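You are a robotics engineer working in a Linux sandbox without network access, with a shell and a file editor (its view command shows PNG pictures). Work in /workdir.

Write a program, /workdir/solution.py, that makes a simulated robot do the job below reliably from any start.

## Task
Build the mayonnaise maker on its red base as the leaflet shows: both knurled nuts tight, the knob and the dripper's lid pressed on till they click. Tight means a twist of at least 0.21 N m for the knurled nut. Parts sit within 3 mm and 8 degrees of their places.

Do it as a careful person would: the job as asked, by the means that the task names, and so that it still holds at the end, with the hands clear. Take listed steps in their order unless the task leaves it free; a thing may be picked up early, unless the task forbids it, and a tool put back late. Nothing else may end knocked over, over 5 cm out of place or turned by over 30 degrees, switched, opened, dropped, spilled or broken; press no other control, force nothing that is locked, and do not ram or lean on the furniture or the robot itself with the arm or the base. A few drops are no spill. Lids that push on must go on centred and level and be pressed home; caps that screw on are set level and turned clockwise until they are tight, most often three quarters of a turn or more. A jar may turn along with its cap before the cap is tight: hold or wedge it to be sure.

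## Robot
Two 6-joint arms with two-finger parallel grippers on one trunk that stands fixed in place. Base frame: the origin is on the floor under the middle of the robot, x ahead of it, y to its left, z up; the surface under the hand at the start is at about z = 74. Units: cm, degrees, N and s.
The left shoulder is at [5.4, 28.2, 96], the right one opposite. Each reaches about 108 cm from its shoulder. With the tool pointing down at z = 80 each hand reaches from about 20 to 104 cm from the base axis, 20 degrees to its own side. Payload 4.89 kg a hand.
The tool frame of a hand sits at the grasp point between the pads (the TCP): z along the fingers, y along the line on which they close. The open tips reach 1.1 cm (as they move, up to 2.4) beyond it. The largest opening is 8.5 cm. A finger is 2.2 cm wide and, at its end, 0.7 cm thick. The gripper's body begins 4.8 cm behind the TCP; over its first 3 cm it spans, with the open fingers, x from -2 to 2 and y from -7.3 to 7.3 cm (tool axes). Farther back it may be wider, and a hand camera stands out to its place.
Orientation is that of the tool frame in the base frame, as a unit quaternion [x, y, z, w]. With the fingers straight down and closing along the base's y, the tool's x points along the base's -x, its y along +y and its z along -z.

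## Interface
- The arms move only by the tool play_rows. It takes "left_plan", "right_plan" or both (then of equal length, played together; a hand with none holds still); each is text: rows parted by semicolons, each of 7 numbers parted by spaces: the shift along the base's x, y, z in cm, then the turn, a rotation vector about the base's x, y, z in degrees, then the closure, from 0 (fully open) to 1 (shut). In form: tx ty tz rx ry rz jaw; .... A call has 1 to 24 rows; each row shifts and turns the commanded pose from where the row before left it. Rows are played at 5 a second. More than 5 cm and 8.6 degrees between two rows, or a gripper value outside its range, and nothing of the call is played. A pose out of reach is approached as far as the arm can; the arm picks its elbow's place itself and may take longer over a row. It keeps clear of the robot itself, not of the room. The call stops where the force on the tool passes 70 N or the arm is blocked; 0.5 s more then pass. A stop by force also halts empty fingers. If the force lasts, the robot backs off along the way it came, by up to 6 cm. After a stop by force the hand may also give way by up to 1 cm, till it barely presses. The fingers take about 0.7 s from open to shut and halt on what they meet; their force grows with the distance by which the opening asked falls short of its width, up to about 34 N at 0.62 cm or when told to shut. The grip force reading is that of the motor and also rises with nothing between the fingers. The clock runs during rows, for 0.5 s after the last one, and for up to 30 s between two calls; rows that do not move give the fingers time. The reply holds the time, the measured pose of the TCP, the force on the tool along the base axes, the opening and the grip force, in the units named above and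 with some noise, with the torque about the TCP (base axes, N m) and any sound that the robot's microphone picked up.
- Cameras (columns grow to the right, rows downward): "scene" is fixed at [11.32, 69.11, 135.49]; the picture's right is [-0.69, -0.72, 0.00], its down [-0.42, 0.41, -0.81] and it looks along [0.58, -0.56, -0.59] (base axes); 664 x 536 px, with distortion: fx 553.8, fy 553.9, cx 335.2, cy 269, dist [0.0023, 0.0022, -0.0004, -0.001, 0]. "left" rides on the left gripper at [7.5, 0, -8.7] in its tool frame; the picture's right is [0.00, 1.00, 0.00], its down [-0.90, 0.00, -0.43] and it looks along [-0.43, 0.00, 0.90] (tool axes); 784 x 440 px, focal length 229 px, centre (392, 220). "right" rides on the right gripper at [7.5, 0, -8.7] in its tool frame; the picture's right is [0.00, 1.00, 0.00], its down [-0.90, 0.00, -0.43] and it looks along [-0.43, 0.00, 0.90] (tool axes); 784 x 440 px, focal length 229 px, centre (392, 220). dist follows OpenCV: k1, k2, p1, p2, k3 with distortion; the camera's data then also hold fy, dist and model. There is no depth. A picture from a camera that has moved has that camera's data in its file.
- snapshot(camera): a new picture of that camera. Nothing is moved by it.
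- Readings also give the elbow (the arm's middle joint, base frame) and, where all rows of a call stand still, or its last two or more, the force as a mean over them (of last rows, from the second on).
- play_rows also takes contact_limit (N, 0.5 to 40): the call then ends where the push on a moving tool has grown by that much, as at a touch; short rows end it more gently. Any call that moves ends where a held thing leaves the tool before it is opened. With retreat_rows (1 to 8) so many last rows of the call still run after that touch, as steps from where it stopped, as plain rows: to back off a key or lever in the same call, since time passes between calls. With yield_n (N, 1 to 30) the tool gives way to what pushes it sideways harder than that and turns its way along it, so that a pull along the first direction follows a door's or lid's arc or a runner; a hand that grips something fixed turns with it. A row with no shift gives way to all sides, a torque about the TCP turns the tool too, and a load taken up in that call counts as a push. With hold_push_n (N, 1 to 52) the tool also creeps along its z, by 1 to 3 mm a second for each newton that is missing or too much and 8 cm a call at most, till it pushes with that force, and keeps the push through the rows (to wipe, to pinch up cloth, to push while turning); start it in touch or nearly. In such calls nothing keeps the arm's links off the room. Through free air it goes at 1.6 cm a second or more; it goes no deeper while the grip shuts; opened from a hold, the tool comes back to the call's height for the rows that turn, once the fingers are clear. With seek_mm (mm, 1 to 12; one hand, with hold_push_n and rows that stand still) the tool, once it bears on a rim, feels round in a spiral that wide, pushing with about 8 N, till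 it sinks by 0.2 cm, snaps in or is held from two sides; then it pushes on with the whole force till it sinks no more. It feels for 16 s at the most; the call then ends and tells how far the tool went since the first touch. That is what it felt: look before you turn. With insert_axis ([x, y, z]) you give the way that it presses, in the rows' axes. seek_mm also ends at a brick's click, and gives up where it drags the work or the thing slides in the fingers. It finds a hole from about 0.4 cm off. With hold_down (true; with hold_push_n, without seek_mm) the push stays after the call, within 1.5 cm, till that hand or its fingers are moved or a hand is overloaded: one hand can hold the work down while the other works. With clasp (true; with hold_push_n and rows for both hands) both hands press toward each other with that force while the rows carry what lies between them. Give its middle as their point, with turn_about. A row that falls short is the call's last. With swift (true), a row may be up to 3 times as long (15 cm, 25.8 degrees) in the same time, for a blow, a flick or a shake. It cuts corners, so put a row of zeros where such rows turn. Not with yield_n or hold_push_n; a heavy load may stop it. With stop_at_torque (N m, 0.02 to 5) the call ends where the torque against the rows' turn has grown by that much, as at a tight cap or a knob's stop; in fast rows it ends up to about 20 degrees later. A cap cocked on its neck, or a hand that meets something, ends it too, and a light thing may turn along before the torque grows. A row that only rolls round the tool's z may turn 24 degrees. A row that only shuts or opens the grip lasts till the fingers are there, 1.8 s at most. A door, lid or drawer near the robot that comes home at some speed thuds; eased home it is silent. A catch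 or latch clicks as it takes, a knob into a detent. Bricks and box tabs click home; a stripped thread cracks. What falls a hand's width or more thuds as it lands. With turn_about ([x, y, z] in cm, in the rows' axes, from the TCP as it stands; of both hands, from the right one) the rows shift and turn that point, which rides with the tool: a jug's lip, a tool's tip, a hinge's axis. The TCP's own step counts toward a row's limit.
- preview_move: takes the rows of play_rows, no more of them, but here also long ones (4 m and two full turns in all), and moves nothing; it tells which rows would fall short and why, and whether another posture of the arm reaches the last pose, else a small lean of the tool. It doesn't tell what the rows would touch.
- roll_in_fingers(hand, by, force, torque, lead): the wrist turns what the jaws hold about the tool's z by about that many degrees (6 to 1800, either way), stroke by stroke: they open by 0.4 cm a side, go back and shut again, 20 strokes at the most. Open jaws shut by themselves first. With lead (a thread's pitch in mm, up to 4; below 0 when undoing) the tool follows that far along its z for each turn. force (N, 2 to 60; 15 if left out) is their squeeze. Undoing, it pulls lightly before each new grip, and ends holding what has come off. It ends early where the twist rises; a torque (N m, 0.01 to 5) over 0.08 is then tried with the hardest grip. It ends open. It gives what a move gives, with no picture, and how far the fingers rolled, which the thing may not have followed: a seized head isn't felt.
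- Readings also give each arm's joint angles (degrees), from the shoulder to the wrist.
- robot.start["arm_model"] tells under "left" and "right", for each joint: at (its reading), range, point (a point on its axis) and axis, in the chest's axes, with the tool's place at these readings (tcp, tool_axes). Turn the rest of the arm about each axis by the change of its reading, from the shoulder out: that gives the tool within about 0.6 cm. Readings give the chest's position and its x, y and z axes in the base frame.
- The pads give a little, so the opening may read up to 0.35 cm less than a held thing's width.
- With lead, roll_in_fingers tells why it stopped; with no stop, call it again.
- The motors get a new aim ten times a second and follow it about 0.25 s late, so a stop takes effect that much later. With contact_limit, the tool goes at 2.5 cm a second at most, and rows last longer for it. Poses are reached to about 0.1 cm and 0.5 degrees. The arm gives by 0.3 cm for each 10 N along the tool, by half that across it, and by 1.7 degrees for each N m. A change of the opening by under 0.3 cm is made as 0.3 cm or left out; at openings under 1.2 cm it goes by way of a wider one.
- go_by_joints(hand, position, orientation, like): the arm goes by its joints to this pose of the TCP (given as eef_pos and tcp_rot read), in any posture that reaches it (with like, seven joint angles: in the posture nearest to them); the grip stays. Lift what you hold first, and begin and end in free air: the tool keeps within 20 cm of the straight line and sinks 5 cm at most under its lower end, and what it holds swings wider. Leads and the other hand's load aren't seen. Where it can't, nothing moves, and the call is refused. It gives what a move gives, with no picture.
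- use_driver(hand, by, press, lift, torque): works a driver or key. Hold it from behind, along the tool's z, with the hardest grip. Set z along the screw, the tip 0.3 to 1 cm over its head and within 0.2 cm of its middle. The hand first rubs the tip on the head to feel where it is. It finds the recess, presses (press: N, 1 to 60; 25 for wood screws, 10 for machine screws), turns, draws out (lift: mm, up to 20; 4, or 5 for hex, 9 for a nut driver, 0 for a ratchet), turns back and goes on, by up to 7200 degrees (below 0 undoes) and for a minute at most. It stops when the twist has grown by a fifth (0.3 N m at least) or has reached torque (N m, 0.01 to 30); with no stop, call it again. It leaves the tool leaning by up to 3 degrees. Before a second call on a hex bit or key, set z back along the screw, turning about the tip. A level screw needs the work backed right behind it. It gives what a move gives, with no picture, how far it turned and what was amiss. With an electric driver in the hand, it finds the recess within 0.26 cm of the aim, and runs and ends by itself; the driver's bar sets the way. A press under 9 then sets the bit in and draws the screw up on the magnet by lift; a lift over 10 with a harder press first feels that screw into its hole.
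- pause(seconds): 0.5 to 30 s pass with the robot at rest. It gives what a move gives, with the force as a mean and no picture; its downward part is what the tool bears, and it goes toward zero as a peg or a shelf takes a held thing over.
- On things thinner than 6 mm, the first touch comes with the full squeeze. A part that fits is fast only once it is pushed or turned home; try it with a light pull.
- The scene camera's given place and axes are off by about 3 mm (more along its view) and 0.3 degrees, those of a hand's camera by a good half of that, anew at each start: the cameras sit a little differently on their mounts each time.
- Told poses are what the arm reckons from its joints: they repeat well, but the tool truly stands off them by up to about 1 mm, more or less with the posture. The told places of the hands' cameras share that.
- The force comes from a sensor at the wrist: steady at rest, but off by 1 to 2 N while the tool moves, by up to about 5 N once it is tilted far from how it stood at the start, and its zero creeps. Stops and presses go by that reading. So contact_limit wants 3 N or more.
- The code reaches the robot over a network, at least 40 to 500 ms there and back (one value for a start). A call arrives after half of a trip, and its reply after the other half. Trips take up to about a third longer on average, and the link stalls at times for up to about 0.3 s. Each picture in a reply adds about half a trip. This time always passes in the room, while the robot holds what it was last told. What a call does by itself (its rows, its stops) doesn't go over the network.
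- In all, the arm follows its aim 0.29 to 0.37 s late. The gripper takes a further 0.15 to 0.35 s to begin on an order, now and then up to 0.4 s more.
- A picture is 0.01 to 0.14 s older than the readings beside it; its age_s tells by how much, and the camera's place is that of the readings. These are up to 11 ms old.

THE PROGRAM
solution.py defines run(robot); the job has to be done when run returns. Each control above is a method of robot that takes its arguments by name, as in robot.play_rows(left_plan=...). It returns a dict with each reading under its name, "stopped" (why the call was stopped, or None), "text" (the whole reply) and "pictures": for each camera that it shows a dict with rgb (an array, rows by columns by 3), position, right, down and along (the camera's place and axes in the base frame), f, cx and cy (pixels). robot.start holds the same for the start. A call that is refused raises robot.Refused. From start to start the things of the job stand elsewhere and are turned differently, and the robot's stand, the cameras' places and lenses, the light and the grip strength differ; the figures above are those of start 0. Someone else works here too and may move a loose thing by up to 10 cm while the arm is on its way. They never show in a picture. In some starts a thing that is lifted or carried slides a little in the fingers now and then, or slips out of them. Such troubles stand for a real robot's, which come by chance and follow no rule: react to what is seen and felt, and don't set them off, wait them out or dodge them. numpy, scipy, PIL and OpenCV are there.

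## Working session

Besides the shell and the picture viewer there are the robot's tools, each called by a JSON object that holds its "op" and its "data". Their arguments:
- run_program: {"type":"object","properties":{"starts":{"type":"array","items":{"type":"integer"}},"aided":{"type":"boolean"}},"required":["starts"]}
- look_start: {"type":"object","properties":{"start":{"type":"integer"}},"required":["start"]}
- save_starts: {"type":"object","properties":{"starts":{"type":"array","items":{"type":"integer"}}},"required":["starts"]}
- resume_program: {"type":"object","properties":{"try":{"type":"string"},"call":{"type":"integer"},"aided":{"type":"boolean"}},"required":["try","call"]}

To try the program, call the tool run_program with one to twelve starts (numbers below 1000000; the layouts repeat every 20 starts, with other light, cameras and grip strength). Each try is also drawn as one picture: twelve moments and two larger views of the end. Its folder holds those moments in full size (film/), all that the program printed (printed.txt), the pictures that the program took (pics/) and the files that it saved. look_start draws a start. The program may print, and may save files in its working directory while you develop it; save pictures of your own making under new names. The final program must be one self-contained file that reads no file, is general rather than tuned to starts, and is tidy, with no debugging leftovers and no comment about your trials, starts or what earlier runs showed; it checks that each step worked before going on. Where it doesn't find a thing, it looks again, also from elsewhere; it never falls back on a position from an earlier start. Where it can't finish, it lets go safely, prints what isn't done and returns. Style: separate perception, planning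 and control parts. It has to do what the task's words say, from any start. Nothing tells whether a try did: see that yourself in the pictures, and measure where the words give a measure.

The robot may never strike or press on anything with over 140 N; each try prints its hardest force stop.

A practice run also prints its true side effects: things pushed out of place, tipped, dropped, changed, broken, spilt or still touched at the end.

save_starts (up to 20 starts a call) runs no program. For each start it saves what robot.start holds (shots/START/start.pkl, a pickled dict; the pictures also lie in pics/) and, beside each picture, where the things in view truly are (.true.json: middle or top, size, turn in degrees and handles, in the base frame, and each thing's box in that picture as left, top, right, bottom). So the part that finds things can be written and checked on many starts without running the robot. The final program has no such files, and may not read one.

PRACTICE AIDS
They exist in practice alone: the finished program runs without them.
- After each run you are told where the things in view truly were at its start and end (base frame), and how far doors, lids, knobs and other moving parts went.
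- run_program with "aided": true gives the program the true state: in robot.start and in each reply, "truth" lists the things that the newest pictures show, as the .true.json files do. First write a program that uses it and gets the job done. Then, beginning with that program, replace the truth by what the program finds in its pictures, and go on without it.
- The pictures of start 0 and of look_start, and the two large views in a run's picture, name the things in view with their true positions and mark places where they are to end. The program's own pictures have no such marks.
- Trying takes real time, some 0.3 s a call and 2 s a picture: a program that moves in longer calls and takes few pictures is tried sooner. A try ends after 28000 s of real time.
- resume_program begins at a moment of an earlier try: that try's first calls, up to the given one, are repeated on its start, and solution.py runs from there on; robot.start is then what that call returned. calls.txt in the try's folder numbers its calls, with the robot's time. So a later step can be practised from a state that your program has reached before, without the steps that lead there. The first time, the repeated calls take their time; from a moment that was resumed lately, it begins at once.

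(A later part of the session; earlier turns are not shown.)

View /workdir/runs/015_start23/film.png

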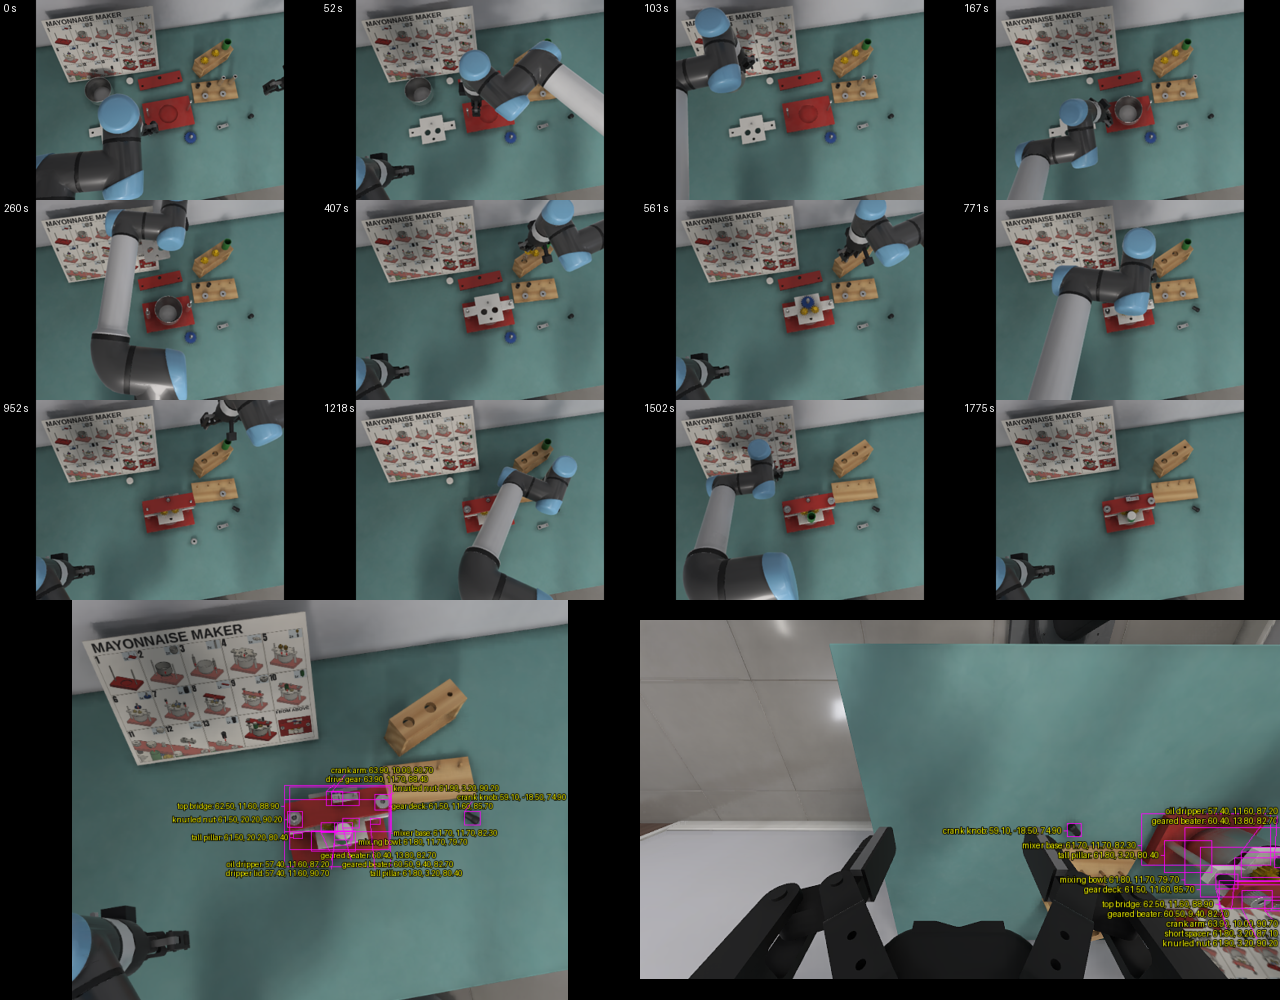

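```bash
cd /workdir && ls && wc -l src/*.py dev.py && cat build.sh && cat src/1_model.py
```

```text
build.sh
cal0.py
col.py
core0.py
crop.py
crops.py
dev.py
dev_truthjob.py
ds.py
g.py
last.sh
leaf.py
lib0.py
lib1.py
m2.py
meas.py
mech.py
mech2.py
mech3.py
mech_head.py
mont.py
nt.py
pics
plancheck.py
runs
shots
show.py
solution.py
src
start0
t_cal.py
t_dbg.py
t_dbg2.py
t_fit.py
t_hand.py
t_rim.py
t_rod.py
t_search.py
t_side.py
t_tmp.py
tab.py
v
  267 src/1_model.py
  481 src/2_vision.py
  164 src/3_plan.py
  132 src/4_control.py
  372 src/5_job.py
   98 dev.py
 1514 total
#!/bin/sh
cd /workdir; cat src/*.py > solution.py
[ "$1" = final ] || { [ -n "$1" ] && cat "$@" >> solution.py; cat dev.py >> solution.py; }
python3 -c "import solution" && wc -l solution.py
"""Builds the mayonnaise maker on its red base, step by step as the leaflet shows.

Lengths are in cm, angles in degrees, forces in N. A pose is a 4 x 4 matrix.
The frame of a part has its origin in its foot, on the axis by which it is mounted.
"""
from dataclasses import dataclass, field
from functools import lru_cache

import cv2
import numpy as np
from scipy.ndimage import gaussian_filter1d, maximum_filter1d
from scipy.optimize import least_squares
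from scipy.spatial.transform import Rotation

inv = np.linalg.inv
norm = np.linalg.norm


class Setback(Exception):
    """A step went wrong in a way that another attempt may mend."""


# ======================================================================================
# Geometry
# ======================================================================================

def frame(position=(0, 0, 0), turn=(0, 0, 0)):
    """Pose from a position and a rotation vector."""
    pose = np.eye(4)
    pose[:3, :3] = cv2.Rodrigues(np.radians(np.array(turn, float)))[0]
    pose[:3, 3] = position
    return pose


def upright(x=0.0, y=0.0, z=0.0, yaw=0.0):
    return frame((x, y, z), (0, 0, yaw))


def transform(pose, points):
    return np.asarray(points) @ pose[:3, :3].T + pose[:3, 3]


def transform_all(poses, points):
    return points @ poses[:, :3, :3].transpose(0, 2, 1) + poses[:, None, :3, 3]


def shifted(pose, shift):
    return frame(shift) @ pose


def raised(pose, rise):
    return shifted(pose, (0, 0, rise))


def at_height(pose, z):
    return raised(pose, z - pose[2, 3])


def turn_of(pose):
    return Rotation.from_matrix(pose[:3, :3]).as_rotvec(degrees=True)


def heading(pose):
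    """Yaw of a part or of a tool, read from its y axis."""
    return np.degrees(np.arctan2(-pose[0, 1], pose[1, 1]))


def wrap(angle, period=360.0):
    return (angle + period / 2) % period - period / 2


def turned_toward(pose, yaw, period):
    """The pose turned about its own axis by whole periods, as near to a yaw as that goes."""
    turn = wrap(yaw - heading(pose))
    return pose @ upright(yaw=turn - wrap(turn, period) if period else turn)


def tool_pose(position=(0, 0, 0), yaw=0.0, pitch=0.0, roll=0.0):
    """Fingers down, the camera behind them; a pitch swings the tips away from the camera."""
    return (upright(*position, yaw) @ frame(turn=(0, -pitch, 0)) @ frame(turn=(roll, 0, 0))
            @ frame(turn=(0, 180, 0)))


def disc(radius, z0, z1, x=0.0, y=0.0):
    """A solid is an upright prism: middle, half sizes, corner radius, bottom and top."""
    return [x, y, radius, radius, radius, z0, z1]


def slab(x0, x1, y0, y1, z0, z1):
    return [(x0 + x1) / 2, (y0 + y1) / 2, (x1 - x0) / 2, (y1 - y0) / 2, 0.0, z0, z1]


def gaps(solids, points):
    """Signed distances of points from the sides, the tops and the bottoms of solids."""
    solids = np.asarray(solids)
    out = np.abs(points[..., None, :2] - solids[:, :2]) - solids[:, 2:4] + solids[:, 4:5]
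    side = norm(np.maximum(out, 0), axis=-1) + np.minimum(out.max(-1), 0) - solids[:, 4]
    return side, points[..., None, 2] - solids[:, 6], solids[:, 5] - points[..., None, 2]


# ======================================================================================
# The robot's hands and the kit
# ======================================================================================

TABLE = 74.0
TRAY = 1.2
RACK = 10.0
BASE_FACING = -90.0             # the leaflet shows the maker with its dripper toward the builder
FULL_OPENING = 8.5
CAMERA_ON_TOOL = (frame((7.5, 0, -8.7)) @ frame(turn=(0, -25.5, 0)) @ frame(turn=(0, 0, 90)))


def tip_depth(opening):
    """How far the finger tips reach beyond the TCP."""
    return np.interp(opening, [0.0, 1.7, 2.5, 3.4, 5.1, 6.8, 8.5],
                     [2.38, 2.40, 2.37, 2.28, 2.04, 1.65, 1.05])


def hand_section(opening, rise):
    """The gripper at a height above its tips: its inner and outer half width, and its half thickness."""
    half = opening / 2
    outer = np.interp(rise, [2.0, 3.7, 4.5, 8.0, 10.5, 12.0],
                      [half + 0.75, half + 1.4, half + 3.1, max(half + 3.1, 6.3), 6.3, 4.3])
    return np.where(rise < tip_depth(opening) + 4.7, half, -0.01), outer, np.interp(rise, [3.7, 4.5, 9.5, 10.5], [1.1, 2.0, 2.0, 3.8])


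@dataclass
class Grip:
    """How a kind of part is taken: across which width, how high above its foot and where."""
    width: float
    height: float
    spots: tuple = ()           # (x, y, yaw of the tool); a round part has none
    offset: float = 0.0         # of a round part: from its axis along the closing line
    pitches: tuple = (0, 10, 20, 28, 35)
    room: float = 2.0           # how much wider the fingers are opened


@dataclass(eq=False)
class Kind:
    name: str
    solids: list
    grip: Grip = None
    period: float = 0.0         # the turn after which it looks the same; 0 if round
    stored: float = 0.0         # the height of its foot in the tray or the rack

    @property
    def height(self):
        return max(solid[6] for solid in self.solids)

    @property
    def keyed(self):
        """Whether it matters how it is turned."""
        return self.period >= 90


ROD_X = 8.5
BASE = Kind("base", [slab(-10.5, 10.5, -6.5, 6.5, 0, 2.2), disc(0.4, 2.2, 16.6, -ROD_X),
                     disc(0.4, 2.2, 16.6, ROD_X)], period=180)
BOWL = Kind("bowl", [disc(5.5, 0, 8.2)], Grip(0.4, 6.0, offset=5.4, pitches=(0,)))
PILLAR = Kind("pillar", [disc(0.9, 0, 8.5)], Grip(1.75, 6.8), stored=TRAY)
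DECK = Kind("deck", [slab(-5, 5, -5.8, 5.4, 0, 1.2), slab(-10, 10, -1.8, 1.8, 0, 1.2),
                     disc(0.4, 1.2, 2.1, 0, 2.2)],
            Grip(3.6, 0.2, ((-6.4, 0, 180), (6.4, 0, 0)), pitches=(0, 10)), 360)
BEATER = Kind("beater", [disc(1.15, 0, 8.9), disc(1.7, 8.9, 9.9), disc(0.7, 9.9, 11.25)],
              Grip(1.4, 10.0), 30, stored=1.1)
GEAR = Kind("gear", [disc(2.7, 0, 1.0), disc(0.68, 1.0, 3.7),
                     slab(-0.38, 0.38, -0.38, 0.38, 3.7, 5.1)], Grip(1.4, 1.6), 90)
SPACER = Kind("spacer", [disc(0.9, 0, 2.5)], Grip(1.75, 0.6), stored=TRAY)
BRIDGE = Kind("bridge", [slab(-10, 10, -1.8, 3.6, 0, 1.0)],
              Grip(5.4, 0.2, tuple((x, 0.9, yaw) for x in (0, -3, 3, -6, 6) for yaw in (0, 180)),
                   pitches=(0, 10), room=1.2), 360)
NUT = Kind("nut", [disc(1.4, 0, 1.6)], Grip(2.75, 0.3, pitches=(0,)), stored=TRAY)
DRIPPER = Kind("dripper", [disc(0.45, 0, 2.0), disc(1.6, 2.0, 6.6)], Grip(3.2, 4.4), stored=8.0)
LID = Kind("lid", [disc(1.3, 0, 0.8), disc(1.6, 0.8, 1.9)], Grip(3.2, 0.8, pitches=(0, 10)))
CRANK = Kind("crank", [slab(-0.85, 0.85, -0.85, 0.85, 0, 1.4), slab(0.85, 4.15, -0.7, 0.7, 0, 1.0),
                       disc(0.25, 1.0, 2.4, 3.4)],
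             Grip(1.7, 0.25, ((0, 0, 0), (0, 0, 180)), pitches=(0, 10)), 360)
KNOB = Kind("knob", [disc(0.8, 0, 1.6), disc(0.95, 1.6, 3.2)], Grip(1.85, 1.2))

PEG = Kind("peg", [disc(0.3, 0, 3.2)])
RACK_TOP = Kind("rack", [disc(4.0, 0, RACK)])
HOLDERS = {PILLAR: PEG, SPACER: PEG, BEATER: RACK_TOP, DRIPPER: RACK_TOP}


@dataclass(eq=False)
class Step:
    """One part going onto its host: its seat, and the height at which it first meets its guide."""
    kind: Kind
    host: Kind
    seat: tuple
    entry: float
    proud: float = 0.0          # how far above its seat it stays till it is screwed or pressed home


LEAFLET = [
    Step(BOWL, BASE, (0, 0, 1.6), 2.2),
    Step(PILLAR, BASE, (-ROD_X, 0, 2.2), 16.6),
    Step(PILLAR, BASE, (ROD_X, 0, 2.2), 16.6),
    Step(DECK, BASE, (0, 0, 10.7), 16.6),
    Step(BEATER, DECK, (-2.2, -1.2, -7.7), 1.2),
    Step(BEATER, DECK, (2.2, -1.2, -7.7), 1.2),
    Step(GEAR, DECK, (0, 2.2, 1.2), 2.2),
    Step(SPACER, BASE, (-ROD_X, 0, 11.9), 16.6),
    Step(SPACER, BASE, (ROD_X, 0, 11.9), 16.6),
    Step(BRIDGE, BASE, (0, 0, 14.4), 17.0),
    Step(NUT, BASE, (-ROD_X, 0, 15.4), 16.6, 0.7),
    Step(NUT, BASE, (ROD_X, 0, 15.4), 16.6, 0.7),
    Step(DRIPPER, DECK, (0, -4.4, -0.8), 1.2),
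    Step(LID, DRIPPER, (0, 0, 5.8), 6.6, 0.1),
    Step(CRANK, GEAR, (0, 0, 3.7), 5.1),
    Step(KNOB, CRANK, (3.4, 0, 1.0), 2.4, 0.15),
]


@dataclass(eq=False)
class Item:
    """One real part, and what is known of where it is."""
    kind: Kind
    pose: np.ndarray
    mounted: bool = False
    bad_grasps: list = field(default_factory=list)

    @property
    def top(self):
        return self.pose[2, 3] + self.kind.height


@dataclass
class World:
    items: list = field(default_factory=list)
    fixtures: list = field(default_factory=list)

    def add(self, item):
        self.items.append(item)
        if item.kind in HOLDERS and item.pose[2, 3] > TABLE + 0.5:
            self.fixtures.append(Item(HOLDERS[item.kind], at_height(item.pose, TABLE)))

    def lacks(self, kind):
        return sum(step.kind is kind for step in LEAFLET) > sum(item.kind is kind for item in self.items)

    def loose(self, kind):
        return [item for item in self.items if item.kind is kind and not item.mounted]

    def mounted(self, kind):
        return next(item for item in self.items if item.kind is kind and item.mounted)

    def others(self, item):
        return [other for other in self.items if other is not item]

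    def obstacles(self, item):
        return self.others(item) + self.fixtures

    def skyline(self, without=None):
        return max((other.top for other in self.obstacles(without)), default=TABLE + BASE.height)

    def move_built(self, base_pose):
        change = base_pose @ inv(self.mounted(BASE).pose)
        for item in self.items:
            if item.mounted:
                item.pose = change @ item.pose

    def seat(self, step):
        """The level pose in which a part ends, straight under the mouth of its guide."""
        host = self.mounted(step.host).pose
        mouth = transform(host, (*step.seat[:2], step.entry))
        return upright(*mouth[:2], transform(host, step.seat)[2], heading(host))
```

```bash
cd /workdir && cat src/2_vision.py
```

```text
# ======================================================================================
# Perception: what the parts look like
# ======================================================================================

@dataclass(frozen=True)
class Colour:
    """A colour as log red/green, log blue/green and log brightness against the table's."""
    middle: tuple
    spread: tuple
    contrast: tuple = None      # the mix of channels that drops at its edges, if one always does

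    def likeness(self, rgb):
        red, green, blue = np.moveaxis(np.log(np.maximum(rgb, 0) + 0.05), -1, 0)
        shade = (red - green, blue - green, np.log(np.maximum(rgb.mean(-1), 0) + 0.05))
        distance = sum(((value - middle) / spread) ** 2
                       for value, middle, spread in zip(shade, self.middle, self.spread))
        return 1 / (1 + distance ** 3)


TABLE_TINT = np.array([0.74, 1.0, 0.98])
RED = Colour((1.0, 0.0, -0.3), (0.65, 0.5, 2.0), (1.0, -1.0, 0.0))
BLUE = Colour((-0.4, 0.6, -0.3), (0.55, 0.4, 2.0), (0.0, -1.0, 1.0))
YELLOW = Colour((0.2, -1.4, 0.0), (0.45, 0.85, 2.0), (0.25, 0.75, -1.0))
OCHRE = Colour((0.25, -1.0, -0.5), (0.5, 0.85, 2.5))
GREEN = Colour((-0.75, -0.7, -0.8), (0.6, 0.48, 2.5), (-0.5, 1.0, -0.5))
WOOD = Colour((0.22, -0.34, 0.1), (0.22, 0.22, 1.5))
WHITE = Colour((0.0, 0.0, 0.6), (0.18, 0.2, 0.85))
STEEL = Colour((0.0, 0.0, 0.4), (0.18, 0.2, 1.1))
DULL = Colour((0.0, 0.0, -0.7), (0.2, 0.25, 1.0))
BLACK = Colour((0.0, 0.0, -1.4), (0.6, 0.6, 0.95), (-0.4, -0.4, -0.4))


def circle(radius, x=0.0, y=0.0):
    angles = np.linspace(0, 2 * np.pi, int(np.clip(radius * 36, 20, 120)), endpoint=False)
    return np.c_[x + radius * np.cos(angles), y + radius * np.sin(angles)]


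def polygon(corners, spacing):
    corners = np.array(corners, float)
    return np.vstack([np.linspace(start, end, int(norm(end - start) / spacing) + 1, endpoint=False)
                      for start, end in zip(corners, np.roll(corners, -1, 0))])


def rectangle(x0, x1, y0, y1, spacing):
    return polygon([(x0, y0), (x1, y0), (x1, y1), (x0, y1)], spacing)


def cog(teeth, root, tip):
    flanks = ((root, -0.3), (tip, -0.11), (tip, 0.11), (root, 0.3))
    return polygon([transform(upright(yaw=(tooth + share) * 360 / teeth), (radius, 0, 0))[:2]
                    for tooth in range(teeth) for radius, share in flanks], 0.3)


@dataclass
class Rim:
    """A level edge of a part: around a top face, around a hole in it, or around a foot."""
    role: str
    loop: np.ndarray            # counter-clockwise
    z: float
    colour: Colour

    def __post_init__(self):
        ahead = np.roll(self.loop, -1, 0) - self.loop
        self.points = np.c_[self.loop + ahead / 2, np.full(len(ahead), self.z)]
        self.along = np.c_[ahead / norm(ahead, axis=1, keepdims=True), np.zeros(len(ahead))]
        self.along *= -1 if self.role == "hole" else 1
        self.outward = np.cross(self.along, (0, 0, 1))

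    def shows(self, eye):
        """Where it stands out for an eye in the part's frame; creases do on mirroring metal only."""
        facing = ((eye - self.points) * self.outward).sum(1) > 0
        if self.role == "foot":
            return facing
        return ~facing | (self.colour in (STEEL, DULL))


def walls(loop, z0, z1, colour):
    return [Rim("top", loop, z1, colour), Rim("foot", loop, z0, colour)]


DECK_OUTLINE = [(-5, -5.8), (5, -5.8), (5, -1.8), (10, -1.8), (10, 1.8), (5, 1.8), (5, 5.4),
                (-5, 5.4), (-5, 1.8), (-10, 1.8), (-10, -1.8), (-5, -1.8)]
DECK_HOLES = [(1.22, -2.2, -1.2), (1.22, 2.2, -1.2), (0.52, 0, -4.4), (0.47, -ROD_X, 0), (0.47, ROD_X, 0)]
BRIDGE_HOLES = [(0.75, 0, 2.2), (0.47, -ROD_X, 0), (0.47, ROD_X, 0)]

# The first rim of a kind bounds the face by which it is searched for.
RIMS = {
    "base": walls(rectangle(-10.5, 10.5, -6.5, 6.5, 0.4), 0.1, 2.1, RED)
    + [Rim("top", circle(0.38, x), 16.57, STEEL) for x in (-ROD_X, ROD_X)],
    "bowl": [Rim("top", circle(5.45), 8.25, DULL)],
    "pillar": [Rim("top", circle(0.91), 8.5, STEEL), Rim("hole", circle(0.45), 8.48, STEEL)],
    "deck": walls(polygon(DECK_OUTLINE, 0.4), 0.05, 1.15, WHITE)
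    + [Rim("hole", circle(*hole), 1.15, WHITE) for hole in DECK_HOLES],
    "beater": walls(cog(12, 1.2, 1.7), 8.95, 9.9, YELLOW)
    + [Rim("top", circle(0.67), 11.25, OCHRE), Rim("foot", circle(1.15), 7.68, YELLOW)],
    "gear": walls(cog(20, 2.2, 2.7), 0.0, 0.95, BLUE)
    + [Rim("top", rectangle(-0.4, 0.4, -0.4, 0.4, 0.07), 5.05, STEEL)],
    "spacer": walls(circle(0.9), 0.05, 2.45, BLACK),
    "bridge": walls(rectangle(-10, 10, -1.8, 3.6, 0.4), 0.05, 0.95, RED)
    + [Rim("hole", circle(*hole), 0.95, RED) for hole in BRIDGE_HOLES],
    "nut": [Rim("top", circle(1.38), 1.58, STEEL), Rim("hole", circle(0.43), 1.58, STEEL)],
    "dripper": walls(circle(1.59), 2.15, 6.6, GREEN),
    "lid": walls(circle(1.6), 0.9, 1.75, WHITE),
    "crank": [Rim("top", rectangle(0.7, 4.17, -0.74, 0.74, 0.15), 0.95, STEEL),
              Rim("top", rectangle(-0.85, 0.85, -0.85, 0.85, 0.15), 1.38, STEEL),
              Rim("hole", rectangle(-0.44, 0.44, -0.44, 0.44, 0.15), 1.38, STEEL),
              Rim("top", circle(0.21, 3.4), 2.4, STEEL)],
    "knob": [Rim("top", circle(0.95), 2.95, BLACK), Rim("foot", circle(0.8), 0.1, BLACK)],
}


# ======================================================================================
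# Perception: pictures and measurements
# ======================================================================================

@dataclass
class Camera:
    """A hand camera: how it sits on the tool, and the colour that the table has in it."""
    mount: np.ndarray = field(default_factory=CAMERA_ON_TOOL.copy)
    table: np.ndarray = None
    calibrated: bool = False


@lru_cache(maxsize=64)
def hand_depths(opening, focal, centre, shape):
    """For each pixel, the depth at which the robot's own hand blocks the view."""
    columns, rows = np.meshgrid(np.arange(0, shape[1], 2), np.arange(0, shape[0], 2))
    rays = np.dstack([(columns - centre[0]) / focal, (rows - centre[1]) / focal, np.ones(rows.shape)])
    depths = np.full(rows.shape, np.inf, np.float32)
    for depth in np.arange(15.0, 2.0, -0.2):
        x, y, z = np.moveaxis(transform(CAMERA_ON_TOOL, rays * depth), -1, 0)
        rise = tip_depth(opening) - z
        inner, outer, thick = hand_section(opening, rise)
        depths[(rise > 0) & (np.abs(x) < thick) & (np.abs(y) > inner) & (np.abs(y) < outer)] = depth
    return cv2.resize(cv2.erode(depths, np.ones((3, 3))), shape[::-1], interpolation=cv2.INTER_NEAREST)


class View:
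    """One picture of a hand camera, balanced so that grey things are grey."""

    def __init__(self, camera, picture, tcp, opening):
        self.camera = camera
        self.load = None        # the item in the fingers, where it hides what is looked at
        self.focal = float(picture["f"])
        self.centre = (picture["cx"] - 0.5, picture["cy"] - 0.5)
        axes = np.array([picture["right"], picture["down"], picture["along"]], float).T
        turn = Rotation.from_matrix(axes @ CAMERA_ON_TOOL[:3, :3].T)
        self.tool = frame(tcp, turn.as_rotvec(degrees=True))
        rgb = cv2.GaussianBlur(np.asarray(picture["rgb"], np.float32), (0, 0), 0.6)
        if camera.table is None:
            camera.table = np.median(rgb[:len(rgb) // 2].reshape(-1, 3), axis=0)
        self.rgb = rgb * (TABLE_TINT / camera.table).astype(np.float32)
        self.hand = hand_depths(round(opening, 1), self.focal, self.centre, rgb.shape[:2])

    @property
    def pose(self):
        return self.tool @ self.camera.mount

    def project(self, points, mount=None):
        local = transform(inv(self.pose if mount is None else self.tool @ mount), points)
        return local[..., :2] / np.maximum(local[..., 2:], 0.1) * self.focal + self.centre

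    def sees(self, points):
        """Which points are in the picture and not behind the hand."""
        pixels = np.round(self.project(points)).astype(int)
        inner = np.clip(pixels, 4, np.array(self.hand.shape[::-1]) - 5)
        depth = transform(inv(self.pose), points)[..., 2]
        return (pixels == inner).all(-1) & (depth > 2) & (depth < self.hand[inner[..., 1], inner[..., 0]])

    def sample(self, pixels):
        return cv2.remap(self.rgb, pixels.astype(np.float32), None, cv2.INTER_LINEAR,
                         borderMode=cv2.BORDER_REPLICATE)


def covered(points, eye, item):
    """Which points an item hides from an eye."""
    points, eye = transform(inv(item.pose), points), transform(inv(item.pose), eye)
    hidden = np.zeros(len(points), bool)
    for solid in item.kind.solids:
        heights = np.linspace(np.clip(points[:, 2] + 0.25, solid[5], None), solid[6], 24).T
        shares = (heights - points[:, 2:]) / (eye[2] - points[:, 2:])
        beside = gaps([solid], points[:, None] + shares[..., None] * (eye - points)[:, None])[0]
        hidden |= (beside.min((1, 2)) < -0.02) & (points[:, 2] + 0.25 < solid[6])
    return hidden


class Trace:
    """The edges that one picture shows along the rims of a part at a supposed pose."""
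    STEP = 0.5

    def __init__(self, view, kind, pose, reach, blockers=()):
        self.view = view
        rims, eye = RIMS[kind.name], view.pose[:3, 3]
        points = np.vstack([rim.points for rim in rims])
        places = transform(pose, points)
        keep = np.concatenate([rim.shows(transform(inv(pose), eye)) for rim in rims]) & view.sees(places)
        for item in [*blockers, view.load] if view.load else blockers:
            keep[keep] = ~covered(places[keep], eye, item)
        self.rim = np.repeat(np.arange(len(rims)), [len(rim.points) for rim in rims])[keep]
        self.points, self.pixels = points[keep], view.project(places[keep])
        ahead = self.points + 0.01 * np.vstack([rim.along for rim in rims])[keep]
        along = view.project(transform(pose, ahead)) - self.pixels
        self.normals = along[:, ::-1] * [-1, 1] / norm(along, axis=1, keepdims=True)
        self.offsets = np.arange(-np.ceil(reach), np.ceil(reach) + 0.1, self.STEP)
        self.slope = np.zeros((len(self.points), len(self.offsets)))
        self.strength = self.slope.copy()
        for index in np.unique(self.rim):
            self._scan(self.rim == index, rims[index].colour)

    def _scan(self, chosen, colour):
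        offsets = np.arange(self.offsets[0] - 2, self.offsets[-1] + 2.1, self.STEP)
        rgb = self.view.sample(self.pixels[chosen, None] + offsets[:, None] * self.normals[chosen, None])
        drop = rgb[:, 2:-6] - rgb[:, 6:-2]
        slope = norm(drop, axis=-1) * 0.6 if colour.contrast is None else np.maximum(drop @ colour.contrast, 0)
        contrast = slope / (rgb[:, 4:-4].mean(-1) + 0.3)
        self.slope[chosen] = slope
        self.strength[chosen] = contrast ** 2 / (contrast ** 2 + 0.06 ** 2) * colour.likeness(rgb[:, :-8])

    def crests(self):
        """The strength of the edges at their steepest, and nothing elsewhere."""
        steepest = self.slope >= maximum_filter1d(self.slope, 5, axis=1)
        steepest[:, [0, -1]] = False
        return self.strength * steepest

    def votes(self, poses, blur):
        """How well the edges agree with each of some poses close to the supposed one."""
        moved = ((self.view.project(transform_all(poses, self.points)) - self.pixels) * self.normals).sum(-1)
        index = np.clip(np.round((moved - self.offsets[0]) / self.STEP).astype(int), 0, len(self.offsets) - 1)
        near = gaussian_filter1d(self.crests(), blur / self.STEP, axis=1, mode="constant") * 5 * blur
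        return np.minimum(near, 1)[np.arange(len(self.points)), index].sum(1)

    def match(self):
        """Picks for each point the likeliest edge, to a fraction of a pixel."""
        crests, rows = self.crests(), np.arange(len(self.points))
        best = np.argmax(crests * np.sqrt(self.slope) * np.exp(-(self.offsets / self.offsets[-1]) ** 2), axis=1)
        best = np.clip(best, 1, len(self.offsets) - 2)
        before, top, after = (self.slope[rows, best + step] for step in (-1, 0, 1))
        fine = np.clip((before - after) / (2 * np.minimum(before - 2 * top + after, -1e-9)), -1, 1)
        self.found = self.pixels + (self.offsets[best] + self.STEP * fine)[:, None] * self.normals
        self.weight = crests[rows, best]
        return self

    def misses(self, pose, mount=None):
        """How far outside the rims the matched edges lie, in pixels."""
        return ((self.found - self.view.project(transform(pose, self.points), mount)) * self.normals).sum(1)


@dataclass
class Fit:
    pose: np.ndarray
    support: float              # the share of the visible rims that edges bear out, in the worst view
    count: int                  # the number of visible points in all views


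EDGE_NOISE = 0.5
FEW_POINTS = 15
SCATTER = np.vstack([np.zeros(6), np.random.default_rng(0).uniform(-2, 2, (1500, 6))])


def scattered(pose, spread):
    """Many poses around one, within twice the spreads of its own shifts and turns."""
    changes = np.tile(np.eye(4), (len(SCATTER), 1, 1))
    changes[:, :3, 3] = SCATTER[:, :3] * spread[:3]
    changes[:, :3, :3] = Rotation.from_rotvec(SCATTER[:, 3:] * spread[3:], degrees=True).as_matrix()
    return pose @ changes


def vote(kind, guess, views, spread):
    """The pose around a guess that most edges agree with, and their share."""
    poses = scattered(guess, spread)
    votes, count = np.zeros(len(poses)), FEW_POINTS
    for view in views:
        marks = transform_all(poses[:60], RIMS[kind.name][0].points[::8])
        strays = norm(view.project(marks) - view.project(marks[0]), axis=-1)[:, view.sees(marks[0])]
        reach = min(strays.max(initial=0.0), 30.0) + 2
        trace = Trace(view, kind, guess, reach)
        votes, count = votes + trace.votes(poses, 0.5 + reach / 12), count + len(trace.points)
    return poses[votes.argmax()], votes.max() / count


def settle(traces, misses, state):
    """Least squares that stray edges do not pull on; the state is in units of its spreads."""
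    weight = np.concatenate([trace.weight for trace in traces])

    def costs(state):
        scaled = np.concatenate(misses(state)) / EDGE_NOISE
        return np.r_[np.sign(scaled) * np.sqrt(weight * np.log1p(scaled ** 2)), state]

    return least_squares(costs, state, method="lm", max_nfev=200).x


def rate(pose, traces, misses):
    shares = [np.mean(trace.weight * (np.abs(miss) < 0.9))
              for trace, miss in zip(traces, misses) if len(miss) >= FEW_POINTS]
    return Fit(pose, min(shares, default=0.0), sum(len(miss) for miss in misses))


def fit(kind, guesses, views, spread, blockers=()):
    """Moves the best of some guesses onto the edges in some views."""
    spread = np.array(spread, float)
    polls = [vote(kind, guess, views, spread) for guess in guesses]
    best = int(np.argmax([share for _, share in polls]))
    change = inv(guesses[best]) @ vote(kind, polls[best][0], views, spread / 3)[0]
    state = np.r_[change[:3, 3] / spread[:3], turn_of(change) / spread[3:], 0.0]

    def pose_of(state):
        return guesses[best] @ frame(*(state[:6] * spread).reshape(2, 3))

    def misses(state):
        swell = 0.25 * state[6]
        return [trace.misses(pose_of(state)) - swell for trace in traces]

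    for reach in (3, 2, 2):
        pose = pose_of(state)
        traces = [Trace(view, kind, pose, reach, [Item(kind, pose), *blockers]).match() for view in views]
        state = settle(traces, misses, state)
    return rate(pose_of(state), traces, misses(state))


def calibrate(camera, base, views):
    """Finds how a camera sits on its tool, and with it the base, from views of the base."""
    spread = np.array([0.15, 0.15, 0.25, 0.2, 0.2, 0.2, 1.0, 1.0, 0.05, 2.0, 0.3])

    def poses(state):
        values = state * spread
        return frame(values[:3]) @ CAMERA_ON_TOOL @ frame(turn=values[3:6]), base @ upright(*values[6:10])

    def misses(state):
        mount, pose = poses(state)
        return [trace.misses(pose, mount) - state[10] * spread[10] for trace in traces]

    state = np.zeros(len(spread))
    for reach in (8, 4, 2):
        camera.mount, pose = poses(state)
        traces = [Trace(view, BASE, pose, reach, [Item(BASE, pose)]).match() for view in views]
        state = settle(traces, misses, state)
    camera.mount, pose = poses(state)
    return rate(pose, traces, misses(state))


# Spreads of a part's shifts (x, y, z) and turns (about x, y, z) from where it is expected.
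ROUGH = (0.25, 0.25, 0.06, 0.01, 0.01, 2.0)
CLOSE = (0.1, 0.1, 0.12, 0.01, 0.01, 1.5)
LEANING = (0.1, 0.1, 0.12, 2.5, 2.5, 1.5)
LEANING_ARM = (0.08, 0.08, 0.1, 0.5, 1.0, 1.5)
GRIPPED = (0.1, 0.1, 0.02, 0.05, 0.05, 1.5)
SLID = (0.03, 0.03, 0.2, 0.1, 0.1, 0.5)
TWISTED = (0.2, 0.2, 0.3, 3.0, 3.0, 3.0)
SURE = 0.35


def measure(item, views, spread, blockers=()):
    """Fits an item near its known pose; a cog is tried at every turn."""
    period = item.kind.period
    yaws = sorted(np.arange(-period / 2, period / 2, 3.0), key=abs) if 0 < period <= 90 else [0]
    near = [other for other in blockers if norm(other.pose[:2, 3] - item.pose[:2, 3]) < 20]
    return fit(item.kind, [item.pose @ upright(yaw=yaw) for yaw in yaws], views, spread, near)


def measure_held(kind, pose, view):
    """Fits a part in the fingers, which may have slid down from the pose it had in them."""
    guesses = [raised(pose, -slide) for slide in (0.0, 0.5, 1.0, 1.5, 2.0, -0.5)]
    slid = fit(kind, guesses, [view], SLID)
    if slid.support > 0.55:
        return slid
    twisted = fit(kind, guesses, [view], TWISTED)
    return twisted if twisted.support > max(slid.support + 0.25, 0.55) else slid


# ======================================================================================
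# Perception: searching the table
# ======================================================================================

CELL = 0.2
WORKPLACE = ((25.0, 98.0), (-45.0, 58.0))
SEARCH_ORDER = (BRIDGE, DECK, BOWL, GEAR, BEATER, DRIPPER, PILLAR, NUT, LID, CRANK, SPACER, KNOB)


def template(kind, yaw):
    """Weights that reward a part's colour on its top face, and punish it around it and in its holes."""
    rims = [rim for rim in RIMS[kind.name] if rim.role != "foot" and abs(rim.z - RIMS[kind.name][0].z) < 0.5]
    half = int((max(norm(rim.loop, axis=1).max() for rim in rims) + 1.2) / CELL)
    faces = {role: np.zeros((2 * half + 1, 2 * half + 1), np.uint8) for role in ("top", "hole")}
    for rim in rims:
        corners = transform(upright(yaw=yaw), rim.points)[:, 1::-1] / CELL + half
        cv2.fillPoly(faces[rim.role], [np.round(corners * 16).astype(np.int32)], 1, shift=4)
    inside, holes = faces["top"] > faces["hole"], cv2.erode(faces["hole"], np.ones((2, 2)))
    away = cv2.distanceTransform(1 - faces["top"], cv2.DIST_L2, 3) * CELL
    around = (away > 0.25) & (away < 1.0)
    return inside / inside.sum() - 0.8 * around / around.sum() - 0.4 * holes / max(holes.sum(), 1)


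def likeness_from_above(colour, points, views):
    """How much some points have a colour; the views that look straight down on them count most."""
    total, weights = 0.0, 1e-3
    for view in views:
        rays = view.pose[:3, 3] - points
        weight = view.sees(points) * (rays[..., 2] / norm(rays, axis=-1)) ** 6
        total, weights = total + weight * colour.likeness(view.sample(view.project(points))), weights + weight
    return total / weights


def candidates(kind, views, foot):
    """Scores and poses at which the top face of a part seems to be, if its foot is at a height."""
    face = RIMS[kind.name][0]
    xs, ys = (np.arange(*span, CELL) for span in WORKPLACE)
    grid = np.dstack([*np.meshgrid(xs, ys, indexing="ij"), np.full((len(xs), len(ys)), foot + face.z)])
    likeness = likeness_from_above(face.colour, grid, views).astype(np.float32)
    yaws = np.arange(0, kind.period, 4) if kind.keyed and kind is not GEAR else np.zeros(1)
    scores = np.array([cv2.filter2D(likeness, -1, template(kind, yaw)) for yaw in yaws])
    best = scores.max(0)
    peaks = np.argwhere((best >= cv2.dilate(best, np.ones((11, 11)))) & (best > 0.25))
    return [(best[i, j], upright(xs[i], ys[j], foot, yaws[scores[:, i, j].argmax()]))
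            for i, j in sorted(peaks, key=lambda peak: -best[tuple(peak)])[:8]]


def views_of(item, views):
    """The two views that look most steeply down on an item."""
    top = transform(item.pose, [(0, 0, RIMS[item.kind.name][0].z)])
    return sorted((view for view in views if view.sees(top)[0]),
                  key=lambda view: norm(view.pose[:2, 3] - top[0, :2]))[:2]


def rough_fit(item, views, others):
    chosen = views_of(item, views)
    return measure(item, chosen, ROUGH, others) if chosen else Fit(item.pose, 0.0, 0)


def overlaps(item, other):
    middle = transform(inv(other.pose) @ item.pose, [(0, 0, item.kind.height / 2)])
    beside, above, below = gaps(other.kind.solids, middle)
    return bool((np.maximum(beside, np.maximum(above, below) - item.kind.height / 2 + 0.3) < 0.2).any())


def search(kind, views, known):
    """The likeliest part of a kind that is not one of the known items, or None."""
    best, most = None, 1.0
    for foot in {TABLE + kind.stored, TABLE}:
        for score, pose in candidates(kind, views, foot):
            item = Item(kind, pose)
            if score + 1.0 < most or any(overlaps(item, other) for other in known):
                continue
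            ground = transform(pose, np.c_[circle(1.9), np.zeros(len(circle(1.9)))])[None]
            if foot == TABLE + TRAY and likeness_from_above(WOOD, ground, views).mean() < 0.25:
                continue
            found = rough_fit(item, views, known)
            if found.support > SURE and score + found.support > most:
                best, most = Item(kind, found.pose), score + found.support
    return best


def find_base(world, views):
    """Puts the base into the world, or moves it and all that is built on it to where it is now."""
    built = [item for item in world.items if item.mounted]
    if built and rough_fit(built[0], views, built[1:]).support > 0.5:
        return
    base = search(BASE, views, [])
    if base is None:
        raise Setback("the base is not to be seen")
    facing = heading(built[0].pose) if built else BASE_FACING
    pose = turned_toward(base.pose, facing, BASE.period)
    if built:
        world.move_built(pose)
    else:
        world.items.append(Item(BASE, pose, mounted=True))


def take_stock(world, views):
    """Keeps the loose parts that are still where they were, and searches for the others."""
    find_base(world, views)
    earlier, world.items = world.items, [item for item in world.items if item.mounted]
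    for item in earlier:
        if not item.mounted:
            found = rough_fit(item, views, [other for other in earlier if other is not item])
            if found.support > 0.55:
                item.pose = found.pose
                world.items.append(item)
    for kind in SEARCH_ORDER:
        while world.lacks(kind) and (item := search(kind, views, world.items)):
            world.add(item)
```

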